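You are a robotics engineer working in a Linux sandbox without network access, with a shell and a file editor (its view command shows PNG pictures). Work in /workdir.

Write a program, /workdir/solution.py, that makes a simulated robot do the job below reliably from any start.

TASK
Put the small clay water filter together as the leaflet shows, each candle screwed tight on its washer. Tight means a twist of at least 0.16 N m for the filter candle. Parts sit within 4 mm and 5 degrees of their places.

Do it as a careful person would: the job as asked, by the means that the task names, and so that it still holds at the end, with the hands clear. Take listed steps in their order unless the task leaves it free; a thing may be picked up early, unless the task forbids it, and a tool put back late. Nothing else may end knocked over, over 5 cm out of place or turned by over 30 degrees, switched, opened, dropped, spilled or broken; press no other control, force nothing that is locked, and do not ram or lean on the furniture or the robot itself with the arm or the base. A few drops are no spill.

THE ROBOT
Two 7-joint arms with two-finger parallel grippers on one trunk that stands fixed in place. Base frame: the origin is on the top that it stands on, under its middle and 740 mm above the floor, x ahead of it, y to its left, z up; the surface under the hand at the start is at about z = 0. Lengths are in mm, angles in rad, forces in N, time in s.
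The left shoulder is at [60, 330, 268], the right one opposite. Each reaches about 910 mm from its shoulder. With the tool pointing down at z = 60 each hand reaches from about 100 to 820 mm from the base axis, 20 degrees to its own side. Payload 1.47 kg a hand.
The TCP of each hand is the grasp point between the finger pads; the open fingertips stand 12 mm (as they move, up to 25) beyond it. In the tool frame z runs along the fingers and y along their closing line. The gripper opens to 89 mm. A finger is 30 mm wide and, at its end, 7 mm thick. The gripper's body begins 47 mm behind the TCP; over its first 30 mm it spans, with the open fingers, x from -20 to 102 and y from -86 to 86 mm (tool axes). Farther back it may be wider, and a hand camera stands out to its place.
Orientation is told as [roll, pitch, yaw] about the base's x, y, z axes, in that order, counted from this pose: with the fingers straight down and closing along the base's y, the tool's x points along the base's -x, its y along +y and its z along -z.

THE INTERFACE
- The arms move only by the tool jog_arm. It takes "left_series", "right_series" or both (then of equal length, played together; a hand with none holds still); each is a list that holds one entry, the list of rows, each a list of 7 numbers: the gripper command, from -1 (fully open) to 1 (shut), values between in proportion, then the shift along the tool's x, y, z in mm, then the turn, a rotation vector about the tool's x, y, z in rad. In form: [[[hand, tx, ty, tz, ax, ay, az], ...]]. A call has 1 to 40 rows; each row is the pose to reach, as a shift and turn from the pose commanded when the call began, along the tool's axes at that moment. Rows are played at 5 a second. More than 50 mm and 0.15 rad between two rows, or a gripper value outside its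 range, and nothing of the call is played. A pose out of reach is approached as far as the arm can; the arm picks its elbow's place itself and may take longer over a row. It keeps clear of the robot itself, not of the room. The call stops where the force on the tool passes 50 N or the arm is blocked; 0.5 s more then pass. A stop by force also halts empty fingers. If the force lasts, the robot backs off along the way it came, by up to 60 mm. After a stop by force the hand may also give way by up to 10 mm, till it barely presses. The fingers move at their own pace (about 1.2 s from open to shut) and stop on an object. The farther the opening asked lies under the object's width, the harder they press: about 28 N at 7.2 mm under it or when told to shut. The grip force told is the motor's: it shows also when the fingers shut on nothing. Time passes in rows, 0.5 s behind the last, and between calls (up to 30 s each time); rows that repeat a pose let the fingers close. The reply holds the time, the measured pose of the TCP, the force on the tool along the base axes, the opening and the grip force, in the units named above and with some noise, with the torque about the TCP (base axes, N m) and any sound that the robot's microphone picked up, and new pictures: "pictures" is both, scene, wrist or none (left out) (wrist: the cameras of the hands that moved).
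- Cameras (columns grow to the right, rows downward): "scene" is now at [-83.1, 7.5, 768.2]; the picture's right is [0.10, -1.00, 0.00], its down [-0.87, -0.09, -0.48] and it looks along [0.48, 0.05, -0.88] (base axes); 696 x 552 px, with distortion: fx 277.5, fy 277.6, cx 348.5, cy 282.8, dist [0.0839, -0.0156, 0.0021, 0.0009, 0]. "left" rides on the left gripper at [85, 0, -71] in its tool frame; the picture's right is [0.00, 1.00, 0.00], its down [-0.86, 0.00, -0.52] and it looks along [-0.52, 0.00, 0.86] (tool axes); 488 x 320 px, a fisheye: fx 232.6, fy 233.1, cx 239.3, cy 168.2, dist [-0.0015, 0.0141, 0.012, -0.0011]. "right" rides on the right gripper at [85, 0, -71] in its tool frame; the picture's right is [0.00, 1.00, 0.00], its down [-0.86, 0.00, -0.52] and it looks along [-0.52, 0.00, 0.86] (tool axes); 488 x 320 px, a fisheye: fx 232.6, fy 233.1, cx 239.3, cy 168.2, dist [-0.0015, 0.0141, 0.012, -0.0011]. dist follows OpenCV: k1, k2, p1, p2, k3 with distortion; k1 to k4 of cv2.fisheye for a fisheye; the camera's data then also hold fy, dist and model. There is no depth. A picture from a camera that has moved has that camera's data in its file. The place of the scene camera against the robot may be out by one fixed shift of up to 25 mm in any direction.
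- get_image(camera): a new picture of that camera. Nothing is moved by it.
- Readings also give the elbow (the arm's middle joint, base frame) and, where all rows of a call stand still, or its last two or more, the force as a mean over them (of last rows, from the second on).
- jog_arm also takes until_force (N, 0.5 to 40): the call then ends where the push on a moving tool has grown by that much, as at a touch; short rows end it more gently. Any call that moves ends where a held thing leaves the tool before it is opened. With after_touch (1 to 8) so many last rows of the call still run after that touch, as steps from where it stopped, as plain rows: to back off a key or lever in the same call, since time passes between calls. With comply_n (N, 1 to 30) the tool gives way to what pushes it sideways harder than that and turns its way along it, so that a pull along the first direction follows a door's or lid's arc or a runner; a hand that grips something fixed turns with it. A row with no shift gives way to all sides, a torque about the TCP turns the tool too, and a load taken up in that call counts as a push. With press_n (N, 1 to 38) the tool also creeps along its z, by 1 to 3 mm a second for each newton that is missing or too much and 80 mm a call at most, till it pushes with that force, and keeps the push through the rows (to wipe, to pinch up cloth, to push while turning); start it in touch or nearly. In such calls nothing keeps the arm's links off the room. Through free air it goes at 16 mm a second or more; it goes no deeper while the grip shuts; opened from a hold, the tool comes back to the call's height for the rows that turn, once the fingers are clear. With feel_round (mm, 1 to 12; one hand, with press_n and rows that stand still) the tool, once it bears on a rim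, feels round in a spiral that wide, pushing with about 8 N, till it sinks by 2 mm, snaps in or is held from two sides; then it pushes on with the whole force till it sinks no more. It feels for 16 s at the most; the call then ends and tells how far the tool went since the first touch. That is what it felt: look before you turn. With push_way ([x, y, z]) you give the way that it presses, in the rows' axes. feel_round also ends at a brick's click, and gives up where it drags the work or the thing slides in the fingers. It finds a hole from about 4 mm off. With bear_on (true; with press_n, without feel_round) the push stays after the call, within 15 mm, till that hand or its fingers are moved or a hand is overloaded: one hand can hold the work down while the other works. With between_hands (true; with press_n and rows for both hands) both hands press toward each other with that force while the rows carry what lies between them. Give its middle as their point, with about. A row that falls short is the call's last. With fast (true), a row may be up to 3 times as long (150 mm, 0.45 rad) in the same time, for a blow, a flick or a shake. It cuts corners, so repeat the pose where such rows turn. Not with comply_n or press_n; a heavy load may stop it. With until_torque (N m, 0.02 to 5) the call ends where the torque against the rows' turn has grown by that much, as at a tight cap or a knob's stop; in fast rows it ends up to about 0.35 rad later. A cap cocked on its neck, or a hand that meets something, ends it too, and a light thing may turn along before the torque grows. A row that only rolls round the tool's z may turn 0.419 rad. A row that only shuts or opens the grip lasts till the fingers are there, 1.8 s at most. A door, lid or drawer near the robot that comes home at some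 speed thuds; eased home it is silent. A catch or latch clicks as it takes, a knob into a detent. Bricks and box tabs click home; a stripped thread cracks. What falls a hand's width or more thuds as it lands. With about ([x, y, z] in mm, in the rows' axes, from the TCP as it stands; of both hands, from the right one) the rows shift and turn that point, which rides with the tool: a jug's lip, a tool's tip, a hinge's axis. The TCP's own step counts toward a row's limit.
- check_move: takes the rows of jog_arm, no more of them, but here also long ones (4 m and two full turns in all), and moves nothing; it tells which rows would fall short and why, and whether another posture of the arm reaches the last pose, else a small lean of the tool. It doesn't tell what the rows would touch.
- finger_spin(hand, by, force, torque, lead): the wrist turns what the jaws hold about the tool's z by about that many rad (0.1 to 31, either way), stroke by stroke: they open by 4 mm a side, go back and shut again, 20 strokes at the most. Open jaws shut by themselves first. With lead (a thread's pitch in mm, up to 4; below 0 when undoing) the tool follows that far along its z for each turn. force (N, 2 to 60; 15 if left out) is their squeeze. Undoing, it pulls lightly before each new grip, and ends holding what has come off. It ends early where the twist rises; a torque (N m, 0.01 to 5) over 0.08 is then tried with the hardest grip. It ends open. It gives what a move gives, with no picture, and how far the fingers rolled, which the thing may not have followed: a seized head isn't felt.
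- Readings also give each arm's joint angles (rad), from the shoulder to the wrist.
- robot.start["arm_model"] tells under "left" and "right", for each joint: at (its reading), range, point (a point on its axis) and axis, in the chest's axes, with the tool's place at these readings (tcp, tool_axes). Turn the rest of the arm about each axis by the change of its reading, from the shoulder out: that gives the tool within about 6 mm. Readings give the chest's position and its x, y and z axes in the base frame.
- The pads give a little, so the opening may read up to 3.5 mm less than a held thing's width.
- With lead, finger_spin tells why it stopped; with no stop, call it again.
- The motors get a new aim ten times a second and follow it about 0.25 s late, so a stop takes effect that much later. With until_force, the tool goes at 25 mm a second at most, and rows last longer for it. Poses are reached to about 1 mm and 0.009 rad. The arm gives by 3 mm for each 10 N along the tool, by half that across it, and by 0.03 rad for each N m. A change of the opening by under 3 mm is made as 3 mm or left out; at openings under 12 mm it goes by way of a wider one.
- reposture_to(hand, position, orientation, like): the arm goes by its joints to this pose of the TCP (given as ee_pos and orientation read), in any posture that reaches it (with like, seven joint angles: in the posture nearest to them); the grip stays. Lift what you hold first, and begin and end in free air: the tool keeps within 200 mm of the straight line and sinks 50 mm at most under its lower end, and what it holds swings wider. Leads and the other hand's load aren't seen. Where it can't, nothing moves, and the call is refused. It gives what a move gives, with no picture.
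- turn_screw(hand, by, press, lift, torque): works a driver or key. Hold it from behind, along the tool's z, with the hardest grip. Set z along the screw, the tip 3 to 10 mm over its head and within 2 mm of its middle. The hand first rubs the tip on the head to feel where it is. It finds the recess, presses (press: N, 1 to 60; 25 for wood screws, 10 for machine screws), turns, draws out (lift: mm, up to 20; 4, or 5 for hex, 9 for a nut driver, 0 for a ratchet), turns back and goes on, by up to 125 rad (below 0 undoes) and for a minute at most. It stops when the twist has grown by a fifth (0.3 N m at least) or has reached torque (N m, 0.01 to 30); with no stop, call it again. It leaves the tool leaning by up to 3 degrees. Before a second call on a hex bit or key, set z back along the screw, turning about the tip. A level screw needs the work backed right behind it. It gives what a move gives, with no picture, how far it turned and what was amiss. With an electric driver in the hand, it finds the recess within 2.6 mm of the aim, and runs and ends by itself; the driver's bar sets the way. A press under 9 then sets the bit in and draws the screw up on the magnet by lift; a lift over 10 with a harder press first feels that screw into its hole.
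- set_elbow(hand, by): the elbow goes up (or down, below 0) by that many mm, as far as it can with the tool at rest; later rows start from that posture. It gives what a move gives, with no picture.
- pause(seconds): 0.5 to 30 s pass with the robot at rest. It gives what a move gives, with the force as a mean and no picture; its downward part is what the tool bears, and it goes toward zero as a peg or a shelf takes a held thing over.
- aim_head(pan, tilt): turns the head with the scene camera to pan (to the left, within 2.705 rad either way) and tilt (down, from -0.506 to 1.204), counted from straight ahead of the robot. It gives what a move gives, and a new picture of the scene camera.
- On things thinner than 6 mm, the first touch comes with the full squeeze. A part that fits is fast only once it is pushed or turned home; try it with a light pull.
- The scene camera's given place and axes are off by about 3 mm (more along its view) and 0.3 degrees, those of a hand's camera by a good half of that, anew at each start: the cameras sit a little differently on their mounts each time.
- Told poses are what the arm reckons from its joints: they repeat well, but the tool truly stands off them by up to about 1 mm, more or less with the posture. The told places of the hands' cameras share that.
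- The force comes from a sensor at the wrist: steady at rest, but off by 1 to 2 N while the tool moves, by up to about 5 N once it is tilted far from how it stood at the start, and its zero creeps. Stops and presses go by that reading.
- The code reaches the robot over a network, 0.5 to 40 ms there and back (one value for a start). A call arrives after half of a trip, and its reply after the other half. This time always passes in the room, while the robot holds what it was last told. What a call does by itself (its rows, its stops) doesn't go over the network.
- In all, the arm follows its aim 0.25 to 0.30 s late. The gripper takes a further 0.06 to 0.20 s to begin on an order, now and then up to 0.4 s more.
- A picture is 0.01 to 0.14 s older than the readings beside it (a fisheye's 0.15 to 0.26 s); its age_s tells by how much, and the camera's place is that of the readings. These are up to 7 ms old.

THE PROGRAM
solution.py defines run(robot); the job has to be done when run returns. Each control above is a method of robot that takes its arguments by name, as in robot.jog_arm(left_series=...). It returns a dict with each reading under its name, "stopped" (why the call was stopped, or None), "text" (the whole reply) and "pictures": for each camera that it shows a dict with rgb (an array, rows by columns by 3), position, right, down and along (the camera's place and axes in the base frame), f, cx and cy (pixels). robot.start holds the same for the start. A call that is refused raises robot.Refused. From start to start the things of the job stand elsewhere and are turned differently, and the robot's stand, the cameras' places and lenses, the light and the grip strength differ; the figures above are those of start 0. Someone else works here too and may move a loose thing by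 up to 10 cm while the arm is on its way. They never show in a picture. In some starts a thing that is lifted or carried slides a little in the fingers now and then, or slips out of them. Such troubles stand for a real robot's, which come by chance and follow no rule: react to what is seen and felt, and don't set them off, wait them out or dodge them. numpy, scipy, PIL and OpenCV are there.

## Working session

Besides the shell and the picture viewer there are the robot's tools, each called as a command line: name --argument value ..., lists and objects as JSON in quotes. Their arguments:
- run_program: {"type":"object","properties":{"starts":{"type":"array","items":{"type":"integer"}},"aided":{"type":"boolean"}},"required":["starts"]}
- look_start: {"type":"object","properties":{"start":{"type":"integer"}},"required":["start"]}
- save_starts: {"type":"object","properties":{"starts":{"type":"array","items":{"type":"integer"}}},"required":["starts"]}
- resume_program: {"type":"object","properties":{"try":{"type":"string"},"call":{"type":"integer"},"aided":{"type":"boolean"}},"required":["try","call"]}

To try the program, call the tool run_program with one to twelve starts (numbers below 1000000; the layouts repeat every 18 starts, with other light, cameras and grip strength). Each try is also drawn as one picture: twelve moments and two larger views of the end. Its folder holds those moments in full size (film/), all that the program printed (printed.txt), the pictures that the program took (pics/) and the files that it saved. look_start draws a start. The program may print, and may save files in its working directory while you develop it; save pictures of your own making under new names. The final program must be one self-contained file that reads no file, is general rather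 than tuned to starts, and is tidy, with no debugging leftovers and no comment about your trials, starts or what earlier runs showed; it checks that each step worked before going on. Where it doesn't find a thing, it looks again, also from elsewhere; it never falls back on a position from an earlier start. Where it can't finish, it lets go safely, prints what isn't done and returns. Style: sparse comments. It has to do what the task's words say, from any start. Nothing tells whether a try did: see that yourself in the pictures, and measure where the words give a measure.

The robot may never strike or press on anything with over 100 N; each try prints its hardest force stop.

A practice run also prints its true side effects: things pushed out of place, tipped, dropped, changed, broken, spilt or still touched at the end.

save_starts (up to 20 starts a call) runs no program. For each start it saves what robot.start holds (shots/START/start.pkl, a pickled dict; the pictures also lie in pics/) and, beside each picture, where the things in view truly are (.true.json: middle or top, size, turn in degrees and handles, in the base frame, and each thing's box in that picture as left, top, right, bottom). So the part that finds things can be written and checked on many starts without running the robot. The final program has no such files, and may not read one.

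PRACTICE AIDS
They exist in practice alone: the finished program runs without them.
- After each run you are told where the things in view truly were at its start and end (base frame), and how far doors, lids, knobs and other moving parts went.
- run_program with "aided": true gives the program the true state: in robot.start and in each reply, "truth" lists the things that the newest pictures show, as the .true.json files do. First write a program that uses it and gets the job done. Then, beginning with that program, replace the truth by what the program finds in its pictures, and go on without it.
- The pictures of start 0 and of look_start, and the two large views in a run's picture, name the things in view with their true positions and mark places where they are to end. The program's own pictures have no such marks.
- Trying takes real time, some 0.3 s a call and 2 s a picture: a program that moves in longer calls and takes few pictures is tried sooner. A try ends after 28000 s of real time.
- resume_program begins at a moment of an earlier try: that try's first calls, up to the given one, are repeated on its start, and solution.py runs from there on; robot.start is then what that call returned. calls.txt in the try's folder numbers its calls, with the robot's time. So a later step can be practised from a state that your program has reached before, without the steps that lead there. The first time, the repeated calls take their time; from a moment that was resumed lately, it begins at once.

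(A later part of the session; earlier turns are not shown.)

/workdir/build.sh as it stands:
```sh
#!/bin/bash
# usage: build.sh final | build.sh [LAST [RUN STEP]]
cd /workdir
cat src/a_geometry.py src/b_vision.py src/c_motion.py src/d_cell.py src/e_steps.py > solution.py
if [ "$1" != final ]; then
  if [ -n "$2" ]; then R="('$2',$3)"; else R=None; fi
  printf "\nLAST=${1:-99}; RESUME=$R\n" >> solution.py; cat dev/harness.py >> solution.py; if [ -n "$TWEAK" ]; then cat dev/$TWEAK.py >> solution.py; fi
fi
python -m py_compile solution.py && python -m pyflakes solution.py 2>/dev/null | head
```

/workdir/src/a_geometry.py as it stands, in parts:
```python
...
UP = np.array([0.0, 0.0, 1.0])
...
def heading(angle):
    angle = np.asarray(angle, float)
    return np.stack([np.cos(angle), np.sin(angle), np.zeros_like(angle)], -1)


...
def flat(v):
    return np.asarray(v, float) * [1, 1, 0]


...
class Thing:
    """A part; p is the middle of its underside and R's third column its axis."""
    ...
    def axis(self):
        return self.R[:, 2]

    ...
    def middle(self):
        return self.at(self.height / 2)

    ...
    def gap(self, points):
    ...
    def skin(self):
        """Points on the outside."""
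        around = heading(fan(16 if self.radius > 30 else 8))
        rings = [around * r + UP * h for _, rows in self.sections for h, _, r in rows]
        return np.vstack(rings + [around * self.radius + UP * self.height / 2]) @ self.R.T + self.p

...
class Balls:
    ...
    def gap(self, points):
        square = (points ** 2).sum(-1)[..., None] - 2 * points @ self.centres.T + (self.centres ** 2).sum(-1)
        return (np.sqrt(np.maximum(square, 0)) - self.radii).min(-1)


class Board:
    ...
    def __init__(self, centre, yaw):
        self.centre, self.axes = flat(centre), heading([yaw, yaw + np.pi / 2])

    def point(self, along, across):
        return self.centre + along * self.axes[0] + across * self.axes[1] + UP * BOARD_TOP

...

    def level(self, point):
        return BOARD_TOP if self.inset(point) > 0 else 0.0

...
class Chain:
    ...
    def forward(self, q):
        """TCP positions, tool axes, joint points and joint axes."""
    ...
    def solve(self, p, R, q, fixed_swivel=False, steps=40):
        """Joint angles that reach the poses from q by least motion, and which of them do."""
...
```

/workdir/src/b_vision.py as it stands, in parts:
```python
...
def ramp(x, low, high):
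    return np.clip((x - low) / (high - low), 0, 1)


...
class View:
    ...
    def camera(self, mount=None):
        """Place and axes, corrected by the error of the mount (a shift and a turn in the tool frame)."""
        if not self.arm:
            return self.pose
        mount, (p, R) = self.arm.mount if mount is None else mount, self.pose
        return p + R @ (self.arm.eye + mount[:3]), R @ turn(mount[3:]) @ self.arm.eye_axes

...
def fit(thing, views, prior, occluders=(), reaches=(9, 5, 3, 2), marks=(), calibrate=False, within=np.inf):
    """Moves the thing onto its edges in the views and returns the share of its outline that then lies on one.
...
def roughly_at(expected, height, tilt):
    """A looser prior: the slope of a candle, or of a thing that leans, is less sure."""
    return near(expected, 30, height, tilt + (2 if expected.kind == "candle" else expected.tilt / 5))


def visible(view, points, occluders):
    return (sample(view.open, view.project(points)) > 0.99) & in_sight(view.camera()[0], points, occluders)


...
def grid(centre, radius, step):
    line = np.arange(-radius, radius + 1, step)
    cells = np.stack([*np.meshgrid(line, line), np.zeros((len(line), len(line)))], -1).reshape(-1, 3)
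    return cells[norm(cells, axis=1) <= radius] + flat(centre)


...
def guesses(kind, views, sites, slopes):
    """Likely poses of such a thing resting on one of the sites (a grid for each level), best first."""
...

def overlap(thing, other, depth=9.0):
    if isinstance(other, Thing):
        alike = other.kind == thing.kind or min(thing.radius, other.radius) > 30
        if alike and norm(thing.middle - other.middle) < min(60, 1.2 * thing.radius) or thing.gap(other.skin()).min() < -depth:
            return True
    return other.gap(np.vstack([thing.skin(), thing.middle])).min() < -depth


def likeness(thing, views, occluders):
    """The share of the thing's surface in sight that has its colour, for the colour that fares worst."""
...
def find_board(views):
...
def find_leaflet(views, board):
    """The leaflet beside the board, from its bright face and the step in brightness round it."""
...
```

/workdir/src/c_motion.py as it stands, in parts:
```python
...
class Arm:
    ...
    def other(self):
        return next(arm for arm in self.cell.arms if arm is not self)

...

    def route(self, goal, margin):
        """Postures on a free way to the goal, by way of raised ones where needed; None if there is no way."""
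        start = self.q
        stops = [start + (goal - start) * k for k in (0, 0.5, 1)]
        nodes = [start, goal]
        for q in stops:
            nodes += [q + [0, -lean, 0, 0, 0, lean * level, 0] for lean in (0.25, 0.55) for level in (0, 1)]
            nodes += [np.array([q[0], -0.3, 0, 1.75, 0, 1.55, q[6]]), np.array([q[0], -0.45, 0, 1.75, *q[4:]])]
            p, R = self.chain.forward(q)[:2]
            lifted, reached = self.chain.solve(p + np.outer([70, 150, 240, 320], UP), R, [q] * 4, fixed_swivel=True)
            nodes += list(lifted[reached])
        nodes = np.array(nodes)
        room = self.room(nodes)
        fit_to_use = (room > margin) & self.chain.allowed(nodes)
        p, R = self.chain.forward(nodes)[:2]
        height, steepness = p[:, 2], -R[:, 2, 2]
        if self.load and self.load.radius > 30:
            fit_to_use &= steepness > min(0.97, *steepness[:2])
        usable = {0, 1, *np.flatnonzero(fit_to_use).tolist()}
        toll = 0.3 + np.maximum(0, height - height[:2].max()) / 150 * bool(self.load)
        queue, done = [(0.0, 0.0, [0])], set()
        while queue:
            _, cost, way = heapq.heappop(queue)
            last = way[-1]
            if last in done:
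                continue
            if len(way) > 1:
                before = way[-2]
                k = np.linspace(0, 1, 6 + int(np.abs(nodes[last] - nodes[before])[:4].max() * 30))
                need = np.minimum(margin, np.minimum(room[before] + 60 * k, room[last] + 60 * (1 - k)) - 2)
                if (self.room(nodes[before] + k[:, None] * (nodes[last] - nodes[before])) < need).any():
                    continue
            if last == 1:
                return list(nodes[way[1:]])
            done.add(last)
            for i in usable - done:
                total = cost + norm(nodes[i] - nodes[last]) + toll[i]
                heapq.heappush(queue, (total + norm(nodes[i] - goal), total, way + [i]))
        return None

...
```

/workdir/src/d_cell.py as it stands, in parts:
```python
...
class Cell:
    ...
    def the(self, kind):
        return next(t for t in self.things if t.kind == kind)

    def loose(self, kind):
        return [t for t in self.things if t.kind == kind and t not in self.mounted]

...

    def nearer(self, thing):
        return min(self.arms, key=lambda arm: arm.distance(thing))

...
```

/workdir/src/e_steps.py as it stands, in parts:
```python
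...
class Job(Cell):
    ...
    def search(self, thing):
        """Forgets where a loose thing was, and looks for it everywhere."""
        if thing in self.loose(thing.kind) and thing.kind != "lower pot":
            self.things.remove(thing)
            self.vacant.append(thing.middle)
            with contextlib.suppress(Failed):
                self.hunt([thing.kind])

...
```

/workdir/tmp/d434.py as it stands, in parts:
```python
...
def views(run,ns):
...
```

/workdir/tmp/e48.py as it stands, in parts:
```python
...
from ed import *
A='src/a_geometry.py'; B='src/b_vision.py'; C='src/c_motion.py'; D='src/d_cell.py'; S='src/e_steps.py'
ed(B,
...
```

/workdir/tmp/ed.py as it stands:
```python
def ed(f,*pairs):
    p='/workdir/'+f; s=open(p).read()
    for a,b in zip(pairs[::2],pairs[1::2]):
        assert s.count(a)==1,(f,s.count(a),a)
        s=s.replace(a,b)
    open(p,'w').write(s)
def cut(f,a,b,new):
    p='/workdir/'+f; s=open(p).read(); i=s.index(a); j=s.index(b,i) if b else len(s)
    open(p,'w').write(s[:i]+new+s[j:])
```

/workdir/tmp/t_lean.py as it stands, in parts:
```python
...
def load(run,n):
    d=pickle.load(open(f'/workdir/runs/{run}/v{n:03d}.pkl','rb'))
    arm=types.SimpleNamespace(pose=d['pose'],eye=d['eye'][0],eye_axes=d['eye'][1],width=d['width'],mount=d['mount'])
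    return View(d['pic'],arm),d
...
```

View /workdir/tmp/v.png

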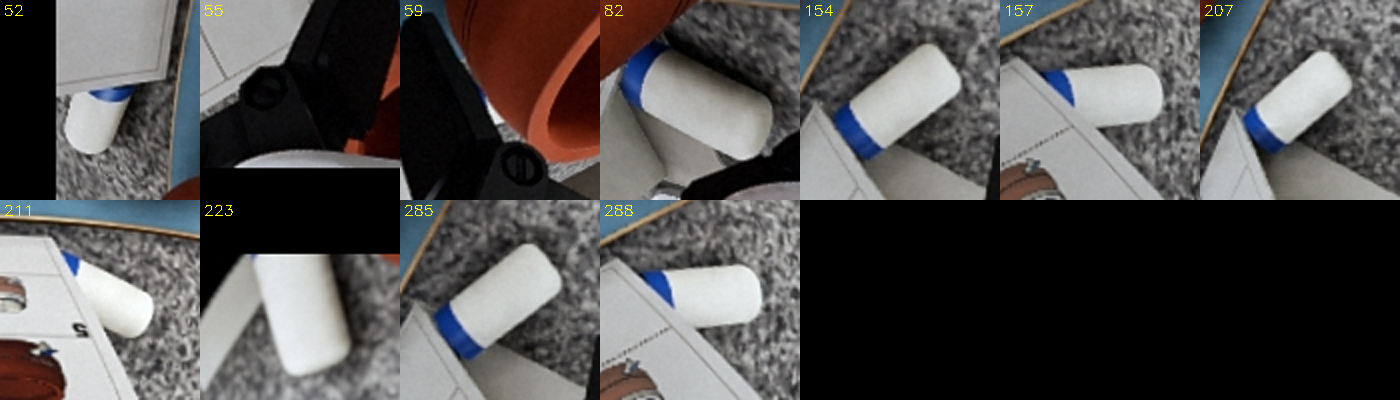

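```bash
cd /workdir && cat > tmp/d434b.py <<'E'
import sys; sys.path.insert(0,'tmp')
from d434 import *
run='061_start434'
first=views(run,range(3,30))
board=S.find_board(first); lf=S.find_leaflet(first,board); print([v.n for v in first],board.centre,lf.p,lf.yaw)
c=np.array([273,212,23.])
pot=S.Thing('lower pot',[455,170,12])
for name,ns in (('survey',range(3,22)),('0',range(90,115)),('-170',range(115,143)),('170',range(143,163)),('280',range(195,220)),('170b',range(275,297))):
    vs=views(run,ns)
    sites=[S.grid(c,90,5)+S.UP*l for l in (0,12)]
    g=S.guesses('candle',vs,sites,(0.0,))
    print(name,[v.n for v in vs],len(g))
    for score,t in g[:2]:
        others=[lf,pot]
        close=sorted(vs,key=lambda v:S.norm(v.camera()[0]-t.middle))
        vis=[(v.n,round(S.visible(v,t.skin(),others).mean(),2)) for v in close[:5]]
        close=[v for v in close if S.visible(v,t.skin(),others).mean()>0.35][:3]
        g0=lf.gap(t.skin()).min()
        q=S.fit(t,close,S.roughly_at(t,3,2),others,(12,7,4,3)) if close else -1
        print('  ',round(score,2),t.middle.round(),t.axis.round(2),'gap',round(g0,1),round(lf.gap(t.skin()).min(),1),'q',round(q,2),'like',close and round(S.likeness(t,close,others),2),vis)
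E
python tmp/d434b.py | sed 's/np.float64//g'
```

```text
[8, 13, 17, 20, 24, 29] [505.99993896 171.99996948   0.        ] [172.3332723  464.66663615  -0.        ] -1.2246467991473532e-16
survey [8, 13, 17, 20] 49
   0.76 [275. 214.  23.] [-0.35 -0.94  0.01] gap -19.3 -9.6 q 0.85 like 0.93 [(17, (0.0)), (13, (0.0)), (20, (0.0)), (8, (0.81))]
   0.75 [281. 205.  33.] [-0.3  -0.95  0.05] gap -9.3 -0.4 q 0.85 like 0.93 [(17, (0.0)), (13, (0.0)), (20, (0.0)), (8, (0.94))]
0 [94, 98, 103, 106, 109, 113] 50
   0.76 [276. 214.  23.] [-0.34 -0.94  0.  ] gap -19.3 -8.9 q 0.87 like 0.95 [(103, (0.0)), (106, (0.0)), (98, (0.79)), (109, (0.0)), (113, (0.0))]
   0.75 [279. 209.  28.] [-0.33 -0.95  0.02] gap -4.3 -4.2 q 0.88 like 0.95 [(103, (0.0)), (106, (0.0)), (98, (0.94)), (109, (0.0)), (94, (0.96))]
-170 [118, 121, 127, 130, 134, 137, 140] 1
   0.37 [194. 248.  58.] [0.01 0.01 1.  ] gap -4.8 -15.5 q 0.28 like 0.52 [(134, (0.0)), (130, (0.0)), (137, (0.0)), (121, (0.73)), (127, (0.0))]
170 [146, 149, 154, 157, 161] 36
   0.66 [276. 211.  25.] [-0.35 -0.94  0.01] gap -4.3 -6.1 q 0.8 like 0.63 [(154, (0.83)), (157, (0.88)), (149, (0.29)), (161, (0.0)), (146, (0.73))]
   0.64 [308. 285.  35.] [ 0.01  1.   -0.01] gap -27.7 -19.0 q 0.47 like 0.47 [(157, (0.6)), (154, (0.31)), (161, (0.0)), (149, (0.0)), (146, (0.27))]
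280 [198, 201, 207, 211, 214, 217] 37
   0.72 [276. 213.  23.] [-0.36 -0.93 -0.  ] gap -9.3 -8.0 q 0.87 like 0.83 [(207, (0.92)), (211, (0.79)), (201, (0.0)), (214, (0.0)), (217, (0.0))]
   0.7 [277. 213.  21.] [-0.36 -0.93 -0.01] gap -14.3 -8.0 q 0.86 like 0.83 [(207, (0.88)), (211, (0.69)), (201, (0.0)), (214, (0.0)), (217, (0.0))]
170b [278, 281, 285, 288, 292, 295] 36
   0.65 [276. 211.  26.] [-0.35 -0.94  0.01] gap -4.3 -6.1 q 0.79 like 0.62 [(285, (0.83)), (288, (0.9)), (281, (0.29)), (292, (0.0)), (278, (0.73))]
   0.6 [301. 285.  35.] [0.28 0.96 0.02] gap -27.7 -24.7 q 0.52 like 0.69 [(288, (0.6)), (285, (0.33)), (292, (0.0)), (281, (0.0)), (295, (0.0))]
```

```bash
cd /workdir && python - <<'E'
import sys
sys.path.insert(0,'tmp')
from ed import ed
ed('src/b_vision.py','''def overlap(thing, other, depth=9.0):
''','''def overlap(thing, other, depth=9.0):
    # The easel is open at its sides, so one end of a candle may lie under it.
    if isinstance(other, Leaflet) and thing.kind == "candle":
        return other.gap(thing.middle) < -depth
''')
E
for r in 041_start125 043_start118 046_start304 046_start308 046_start320 047_start307 047_start313 053_start122 053_start320 053_start338 054_start356 057_start357; do echo "== $r: $(grep -c 'find the candle' runs/$r/printed.txt) $(tail -1 runs/$r/printed.txt | cut -c1-40)"; n=$(grep -n "candle slipped" runs/$r/log.txt | head -1 | cut -d: -f1); head -$n runs/$r/log.txt | grep '####' | tail -1; done 2>&1 | paste - - ; r=057_start357;  n=$(grep -n "candle slipped" runs/$r/log.txt | head -1 | cut -d: -f1); sed -n "$((n-8)),$((n+8))p" runs/$r/log.txt | cut -c1-190
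```

```text
== 041_start125: 0 The filter is put together.	 305 #### step 7 call 305 cpu 31
== 043_start118: 0 The filter is put together.	 175 #### step 6 call 175 cpu 20
== 046_start304: 0 The filter is put together.	 174 #### step 6 call 174 cpu 31
== 046_start308: 0 The filter is put together.	 318 #### step 8 call 318 cpu 46
== 046_start320: 5 	 375 #### step 8 call 375 cpu 53
== 047_start307: 0 The filter is put together.	1272  #### FORCED drop candle
== 047_start313: 0 The filter is put together.	 380  #### FORCED drop candle
== 053_start122: 0 The filter is put together.	 189 #### step 6 call 189 cpu 33
== 053_start320: 0 The filter is put together.	 199 #### step 6 call 199 cpu 35
== 053_start338: 0 The filter is put together.	 266 #### step 7 call 266 cpu 39
== 054_start356: 0 	 382 #### step 8 call 382 cpu 56
== 057_start357: 0 The filter is put together.	 197 #### step 6 call 197 cpu 28
 203     . rep l t289 [413.7 225.2 250.7] w 56.8 g 0.1 F [-0.5 -0.6  0.2] Mz 0.05 q7 0.25   
 204     . rep l t291 [420.2 215.4 114.5] w 56.8 g 0.2 F [-0.4 -0.4 -0.3] Mz 0.0 q7 0.87   
 206   = measure True q0.91 [v44,v45] <candle [427.1 217.5  34.6] tilt 90.1> err[-0.9 -0.5  0.6] tt90 ty131.0
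 207     . jog l t293 [418.8 212.6  85.8] w 56.8 g 0.1 F [ 0.2 -0.5  0.2] Mz -0.01 q7 0.86   
 208     . jog l t296 [416.2 208.3  40.6] w 56.8 g 0.0 F [ 0.3 -0.7  0.5] Mz -0.01 q7 0.84 {'until_force': 4}  
 209     . jog l t297 [416.2 208.4  40.6] w 43.5 g 25.8 F [ 0.3 -0.8  0.4] Mz 0.0 q7 0.84   
 209   > ease_out
 210     . jog l t299 [415.5 208.2 140.7] w 20.8 g 1.7 F [-0.3 -0.4 -0.4] Mz 0.0 q7 0.90  STOP stopped in row 6 (left hand): the held thing left the tool; the comman 
 210  ! pick Failed the candle slipped out of the hand
 210 ! mount_candle Failed the candle slipped out of the hand
 210 > recover the candle slipped out of the hand 1
 211    . rep l t301 [280.9 423.7 440. ] w 0.0 g 22.6 F [-0.1 -0.4  0.1] Mz 0.02 q7 0.01   
 211  > observe R <candle [218.   -7.   34.5] tilt 90.0>
 212     . rep r t303 [ 356.1 -218.2  326.3] w 46.1 g 0.1 F [-0.2 -0.3  0.2] Mz 0.0 q7 0.04   
 213     . rep r t304 [207.  -23.4 200.9] w 46.1 g 0.1 F [ 0.1 -0.6  0.3] Mz 0.01 q7 0.07   
 216     . rep r t310 [193.2 -20.1 184.8] w 46.1 g 0.1 F [ 0.1 -0.3  0. ] Mz 0.0 q7 -2.49   
 218   = measure True q0.92 [v46,v47] <candle [217.8  -7.7  34.6] tilt 88.8> err[-0.2  0.3  0.6] tt90 ty120.0
```

```bash
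cd /workdir && cat > tmp/paths.py <<'E'
import re,glob,sys,numpy as np,cv2
ims={False:np.full((620,620,3),255,np.uint8),True:np.full((620,620,3),255,np.uint8)}
px=lambda p:(int(310-(p[1]-220)*0.55),int(590-p[0]*0.62))
px=lambda p:(int(310-(p[1]-220)*0.58),int(590-p[0]*0.58))
for B,im in ims.items():
    c,yaw=(np.array([505,170.]),np.pi/2) if B else (np.array([407,46.]),np.pi/4)
    u=np.array([np.cos(yaw),np.sin(yaw)]); v=np.array([-u[1],u[0]])
    cv2.polylines(im,[np.array([px(c+a*440*u+b*165*v) for a,b in((1,1),(1,-1),(-1,-1),(-1,1))])],True,(200,100,0),2)
    for p,r in (((455,170),87),((435,510),86),((575,355),84)) if B else (((372,82),87),((598,336),86),((587,127),84)):
        cv2.circle(im,px(p),int(r*.58),(0,0,220),2)
for run in sum([glob.glob(f'runs/{r}_start*') for r in sys.argv[1:]],[]):
    B=int(run.split('start')[1])%18 in (2,8,10,13,14,16,17); last={}
    for l in open(run+'/log.txt'):
        m=re.search(r'\. (rep|jog) (l|r) t\d+ \[([^\]]*)\] w ([\d.]+) g ([\d.]+)',l)
        if not m: continue
        p=np.array(m[3].split(),float); h=m[2]
        if m[1]=='rep' and 41<float(m[4])<46 and float(m[5])>8 and h in last:
            s=np.array([60,330 if h=='l' else -330]); a,b=last[h][:2]-s,p[:2]-s
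            k=np.linspace(0,1,20); r=np.linalg.norm(a)*(1-k)+np.linalg.norm(b)*k; t=np.arctan2(a[1],a[0])*(1-k)+np.arctan2(b[1],b[0])*k
            cv2.polylines(ims[B],[np.array([px(s+ri*np.array([np.cos(ti),np.sin(ti)])) for ri,ti in zip(r,t)])],False,(0,140,0) if h=='l' else (150,0,150),1)
        last[h]=p
cv2.imwrite('tmp/v.png',np.hstack(list(ims.values())))
E
python tmp/paths.py 057 054 053
```

```text
(no output)
```

View /workdir/tmp/v.png

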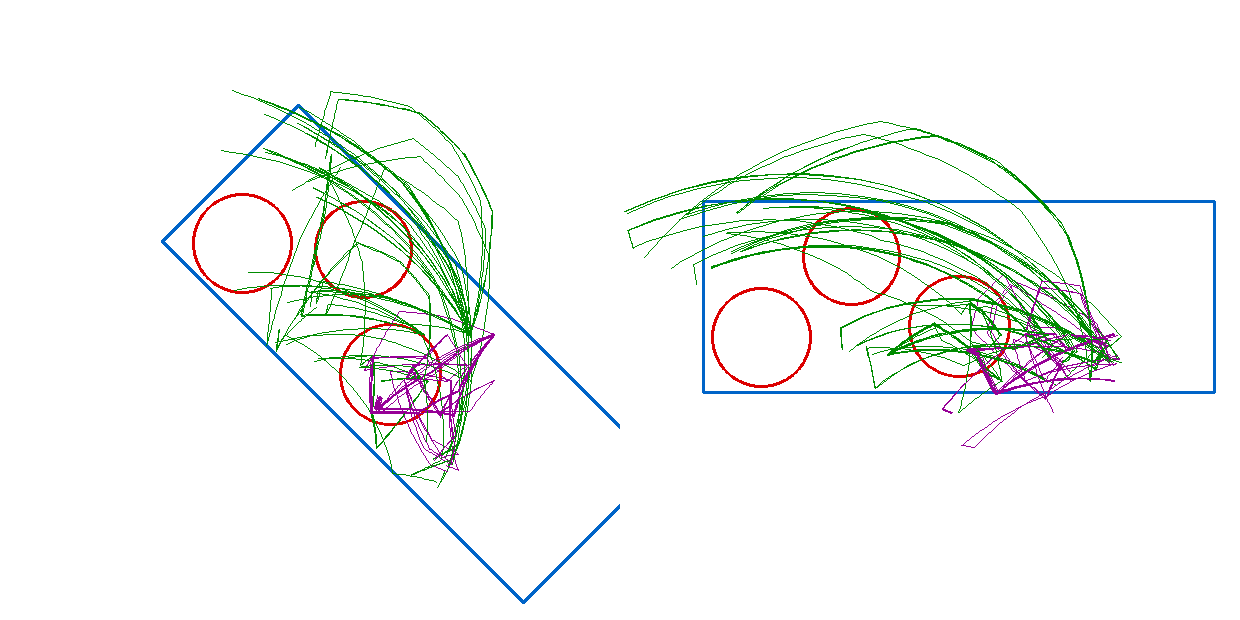

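```bash
cd /workdir && python - <<'E'
import sys
sys.path.insert(0,'tmp')
from ed import ed
ed('src/a_geometry.py','''        self.centre, self.axes = flat(centre), heading([yaw, yaw + np.pi / 2])

    def point(self, along''','''        self.centre, self.axes = flat(centre), heading([yaw, yaw + np.pi / 2])
        self.away = self.axes[1] * np.sign(self.centre @ self.axes[1])

    def point(self, along''',
'''    def level(self, point):''','''    def brink(self, points):
        """How far the points are inside the ends and the far side, beyond which the table may end."""
        offset = points - self.centre
        return np.minimum(self.HALF[0] - np.abs(offset @ self.axes[0]), self.HALF[1] - offset @ self.away)

    def level(self, point):''')
ed('src/c_motion.py','''    def route(self, goal, margin):
        """Postures on a free way to the goal, by way of raised ones where needed; None if there is no way."""
        start = self.q
        stops = [start + (goal - start) * k for k in (0, 0.5, 1)]
        nodes = [start, goal]
        for q in stops:
''','''    def waypoints(self, start, goal):
        """The two postures, then raised ones near the way between them; with a load, also ones drawn in from the table's edge."""
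        nodes = [start, goal]
        for q in np.linspace(start, goal, 3):
''',
'''            nodes += list(lifted[reached])
        nodes = np.array(nodes)
        room = self.room(nodes)
''','''            nodes += list(lifted[reached])
        if self.load:
            k, inward, higher = np.transpose(list(itertools.product((0.15, 0.35, 0.6, 0.85), (0, 60), (0, 60, 130))))[..., None]
            q, (a, b) = start + (goal - start) * k, self.chain.forward([start, goal])[0]
            p = flat(a + (b - a) * k) - self.cell.board.away * inward + UP * (max(a[2], b[2]) + higher)
            drawn_in, reached = self.chain.solve(p, self.chain.forward(q)[1], q, fixed_swivel=True)
            nodes += list(drawn_in[reached])
        return np.array(nodes)

    def exposure(self, start, goals):
        """For the way to each of the goals, how far the load travels over places where a fall would lose it."""
        if not self.load:
            return np.zeros(len(goals))
        p, R = self.chain.forward(np.linspace(start, goals, 12).reshape(-1, 7))[:2]
        ways = flat(p + R @ self.load.middle).reshape(12, -1, 3)
        return np.sum(self.cell.hazard((ways[1:] + ways[:-1]) / 2, self.held) * norm(np.diff(ways, axis=0), axis=2), 0)

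    def route(self, goal, margin):
        """Postures on a free way to the goal; None if there is no way."""
        nodes = self.waypoints(self.q, goal)
        room = self.room(nodes)
''',
'''            done.add(last)
            for i in usable - done:
                total = cost + norm(nodes[i] - nodes[last]) + toll[i]
''','''            done.add(last)
            totals = cost + norm(nodes - nodes[last], axis=1) + toll + self.exposure(nodes[last], nodes) / 70
            for i in usable - done:
''',
'''(total + norm(nodes[i] - goal), total, way + [i])''','''(totals[i] + norm(nodes[i] - goal), totals[i], way + [i])''')
ed('src/d_cell.py','''    def nearer(self, thing):''','''    def hazard(self, points, thing):
        """How bad it would be if the thing fell at the points: it may go off the table or, if small, into an open pot."""
        total = np.clip(1 - self.board.brink(points) / 110, 0, 2) ** 2
        pots = [(pot, 0.4) for pot in self.loose("upper pot")] + [(self.the("lower pot"), 1.0)] * (not self.mounted)
        for pot, weight in pots if thing.radius < 30 else ():
            total += weight * ramp(norm(flat(points - pot.p), axis=-1), pot.radius + 25, pot.radius - 15)
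        return total

    def nearer(self, thing):''')
E
./build.sh; grep -n "route\|travel" dev/harness.py | head
```

```text
(no output)
```

run_program --starts '[429,434,428,419,403,430]' --aided true

```text
start 429: the program ran to its end; ended at 1071 s after 637 calls; force stops 0; side effects: none; picture: runs/062_start429/film.png
truly, at the start (base frame, mm): candle plate middle [117.0, -145.0, 27.0], turned 45.0 degrees; rubber washer middle [197.0, -327.0, 21.0], turned 45.0 degrees; rubber washer middle [236.0, -287.0, 21.0], turned 45.0 degrees; rubber washer middle [276.0, -247.0, 21.0], turned 45.0 degrees; sealing ring middle [325.0, -134.0, 23.0], turned 45.0 degrees; upper clay pot middle [598.0, 336.0, 71.0], turned 45.0 degrees; clay lid middle [587.0, 127.0, 35.0], turned 45.0 degrees; filter candle middle [803.0, 256.0, 34.0], turned -169.0 degrees; filter candle middle [703.0, 258.0, 34.0], turned 132.0 degrees; filter candle middle [429.0, 217.0, 34.0], turned 131.0 degrees; lower clay pot middle [393.0, 59.0, 85.0], turned 45.0 degrees; filter leaflet middle [428.0, 466.0, 133.0], turned 45.0 degrees; filter board middle [407.0, 46.0, 10.0], turned 45.0 degrees
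truly, at the end (base frame, mm): candle plate middle [372.0, 81.0, 164.0], turned -75.0 degrees; upper clay pot middle [372.0, 81.0, 225.0], turned 162.0 degrees; clay lid middle [371.0, 82.0, 299.0], turned 75.0 degrees; filter leaflet middle [428.0, 466.0, 133.0], turned 45.0 degrees
The filter is put together.

start 434: the program ran to its end; ended at 1018 s after 597 calls; force stops 0; side effects: none; picture: runs/062_start434/film.png
truly, at the start (base frame, mm): candle plate middle [435.0, -170.0, 27.0], turned 90.0 degrees; rubber washer middle [620.0, -242.0, 21.0], turned 90.0 degrees; rubber washer middle [620.0, -186.0, 21.0], turned 90.0 degrees; rubber washer middle [620.0, -130.0, 21.0], turned 90.0 degrees; sealing ring middle [575.0, -15.0, 23.0], turned 90.0 degrees; upper clay pot middle [485.0, 578.0, 71.0], turned -95.0 degrees; clay lid middle [575.0, 355.0, 35.0], turned 90.0 degrees; filter candle middle [615.0, 570.0, 58.0], turned 90.0 degrees; filter candle middle [653.0, 654.0, 27.0], turned 166.0 degrees; filter candle middle [273.0, 212.0, 23.0], turned 160.0 degrees; lower clay pot middle [486.0, 170.0, 85.0], turned 90.0 degrees; filter board middle [505.0, 170.0, 10.0], turned 90.0 degrees; filter leaflet middle [230.0, 460.0, 133.0], turned 90.0 degrees
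truly, at the end (base frame, mm): candle plate middle [456.0, 169.0, 164.0], turned 90.0 degrees; upper clay pot middle [456.0, 169.0, 225.0], turned 175.0 degrees; clay lid middle [454.0, 170.0, 299.0], turned 90.0 degrees; filter leaflet middle [230.0, 460.0, 133.0], turned 90.0 degrees
The filter is put together.

start 428: the program ran to its end; ended at 1007 s after 582 calls; force stops 0; side effects: none; picture: runs/062_start428/film.png
truly, at the start (base frame, mm): candle plate middle [435.0, -170.0, 27.0], turned 90.0 degrees; rubber washer middle [620.0, -242.0, 21.0], turned 90.0 degrees; rubber washer middle [620.0, -186.0, 21.0], turned 90.0 degrees; rubber washer middle [620.0, -130.0, 21.0], turned 90.0 degrees; sealing ring middle [575.0, -15.0, 23.0], turned 90.0 degrees; upper clay pot middle [474.0, 562.0, 71.0], turned 160.0 degrees; clay lid middle [575.0, 355.0, 35.0], turned 90.0 degrees; filter candle middle [641.0, 742.0, 22.0], turned -74.0 degrees; filter candle middle [660.0, 478.0, 34.0], turned 179.0 degrees; filter candle middle [425.0, 383.0, 34.0], turned 144.0 degrees; lower clay pot middle [486.0, 170.0, 85.0], turned 90.0 degrees; filter leaflet middle [223.0, 445.0, 133.0], turned 89.0 degrees; filter board middle [505.0, 170.0, 10.0], turned 90.0 degrees
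truly, at the end (base frame, mm): candle plate middle [455.0, 169.0, 164.0], turned 90.0 degrees; upper clay pot middle [456.0, 168.0, 225.0], turned -5.0 degrees; clay lid middle [456.0, 168.0, 299.0], turned 90.0 degrees; filter leaflet middle [223.0, 445.0, 133.0], turned 90.0 degrees
The filter is put together.

start 419: the program ran to its end; ended at 1013 s after 604 calls; force stops 0; side effects: none; picture: runs/062_start419/film.png
truly, at the start (base frame, mm): candle plate middle [117.0, -145.0, 27.0], turned 45.0 degrees; rubber washer middle [197.0, -327.0, 21.0], turned 45.0 degrees; rubber washer middle [236.0, -287.0, 21.0], turned 45.0 degrees; rubber washer middle [276.0, -247.0, 21.0], turned 45.0 degrees; sealing ring middle [325.0, -134.0, 23.0], turned 45.0 degrees; upper clay pot middle [597.0, 336.0, 71.0], turned 45.0 degrees; clay lid middle [587.0, 127.0, 35.0], turned 45.0 degrees; filter candle middle [709.0, 238.0, 34.0], turned 170.0 degrees; filter candle middle [879.0, 347.0, 22.0], turned -106.0 degrees; filter candle middle [414.0, 248.0, 34.0], turned -43.0 degrees; lower clay pot middle [393.0, 59.0, 85.0], turned 45.0 degrees; filter board middle [407.0, 46.0, 10.0], turned 45.0 degrees
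truly, at the end (base frame, mm): candle plate middle [371.0, 81.0, 164.0], turned 44.0 degrees; upper clay pot middle [371.0, 81.0, 225.0], turned -105.0 degrees; clay lid middle [372.0, 81.0, 299.0], turned 75.0 degrees; filter leaflet middle [423.0, 462.0, 133.0], turned 43.0 degrees
the plate slipped out of the hand; trying again
The filter is put together.

start 403: the program ran to its end; ended at 955 s after 562 calls; force stops 0; side effects: none; picture: runs/062_start403/film.png
truly, at the start (base frame, mm): candle plate middle [117.0, -145.0, 27.0], turned 45.0 degrees; rubber washer middle [197.0, -327.0, 21.0], turned 45.0 degrees; rubber washer middle [236.0, -287.0, 21.0], turned 45.0 degrees; rubber washer middle [276.0, -247.0, 21.0], turned 45.0 degrees; sealing ring middle [325.0, -134.0, 23.0], turned 45.0 degrees; upper clay pot middle [677.0, 377.0, 71.0], turned -138.0 degrees; clay lid middle [587.0, 127.0, 35.0], turned 45.0 degrees; filter candle middle [832.0, 305.0, 22.0], turned -89.0 degrees; filter candle middle [732.0, 202.0, 34.0], turned -132.0 degrees; filter candle middle [505.0, 246.0, 34.0], turned 27.0 degrees; lower clay pot middle [393.0, 59.0, 85.0], turned 45.0 degrees; filter board middle [407.0, 46.0, 10.0], turned 45.0 degrees; filter leaflet middle [411.0, 445.0, 133.0], turned 45.0 degrees
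truly, at the end (base frame, mm): candle plate middle [373.0, 82.0, 164.0], turned -74.0 degrees; upper clay pot middle [372.0, 83.0, 225.0], turned -92.0 degrees; clay lid middle [372.0, 82.0, 299.0], turned -45.0 degrees; filter leaflet middle [411.0, 445.0, 133.0], turned 45.0 degrees
The filter is put together.

start 430: the program ran to its end; ended at 1065 s after 618 calls; force stops 0; side effects: none; picture: runs/062_start430/film.png
truly, at the start (base frame, mm): candle plate middle [385.0, -161.0, 27.0], turned -7.0 degrees; rubber washer middle [620.0, -242.0, 21.0], turned 90.0 degrees; rubber washer middle [620.0, -186.0, 21.0], turned 90.0 degrees; rubber washer middle [620.0, -130.0, 21.0], turned 90.0 degrees; sealing ring middle [575.0, -15.0, 23.0], turned 90.0 degrees; upper clay pot middle [435.0, 510.0, 71.0], turned 90.0 degrees; clay lid middle [575.0, 355.0, 35.0], turned 90.0 degrees; filter candle middle [628.0, 665.0, 22.0], turned -143.0 degrees; filter candle middle [569.0, 572.0, 34.0], turned -123.0 degrees; filter candle middle [423.0, 328.0, 34.0], turned -1.0 degrees; lower clay pot middle [486.0, 170.0, 85.0], turned 90.0 degrees; filter board middle [505.0, 170.0, 10.0], turned 90.0 degrees; filter leaflet middle [230.0, 460.0, 133.0], turned 90.0 degrees
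truly, at the end (base frame, mm): candle plate middle [456.0, 170.0, 164.0], turned -29.0 degrees; upper clay pot middle [455.0, 170.0, 225.0], turned -135.0 degrees; clay lid middle [455.0, 169.0, 299.0], turned 60.0 degrees; filter leaflet middle [230.0, 460.0, 133.0], turned 90.0 degrees
The filter is put together.
```

```bash
cd /workdir && python tmp/paths.py 062; python - <<'E'
import re,glob,numpy as np
for pre in ('057','062'):
    zs=[];n=0
    for run in glob.glob(f'runs/{pre}_start*'):
        n+=1
        for l in open(run+'/log.txt'):
            m=re.search(r'\. rep (l|r) t\d+ \[([^\]]*)\] w ([\d.]+) g ([\d.]+)',l)
            if m and 41<float(m[3])<46 and float(m[4])>8: zs.append(float(m[2].split()[2]))
    print(pre,len(zs)/n,np.percentile(zs,[10,50,90,100]))
E
grep -h '#### step 12' runs/062_*/log.txt | tr '\n' ' '
```

```text
057 20.166666666666668 [152.76 296.2  357.88 451.  ]
062 19.666666666666668 [219.12 296.35 356.9  421.9 ]
 531 #### step 12 call 531 cpu 68  573 #### step 12 call 573 cpu 71  551 #### step 12 call 551 cpu 80  587 #### step 12 call 587 cpu 80  585 #### step 12 call 585 cpu 80  551 #### step 12 call 551 cpu 81 
```

View /workdir/tmp/v.png

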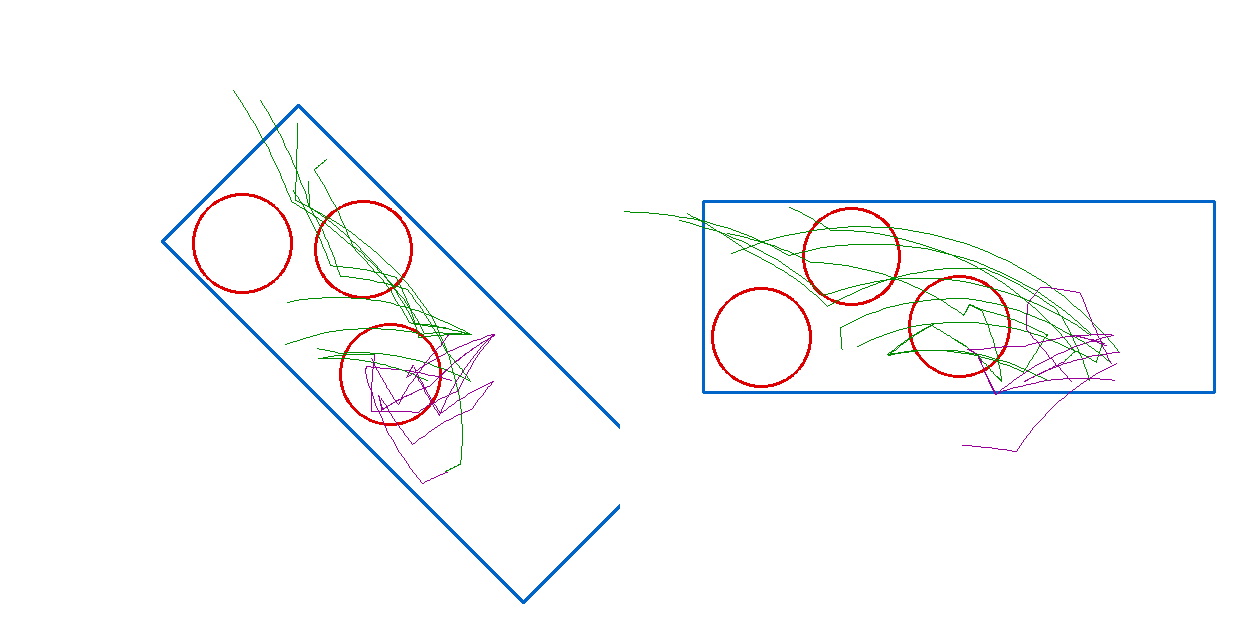

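```bash
cd /workdir && ./build.sh final; cp -r src src_bak_063; cp solution.py tmp/final_063.py; awk 'length>135' solution.py | wc -l; grep -c "harness\|truth" solution.py
```

```text
1
0
```

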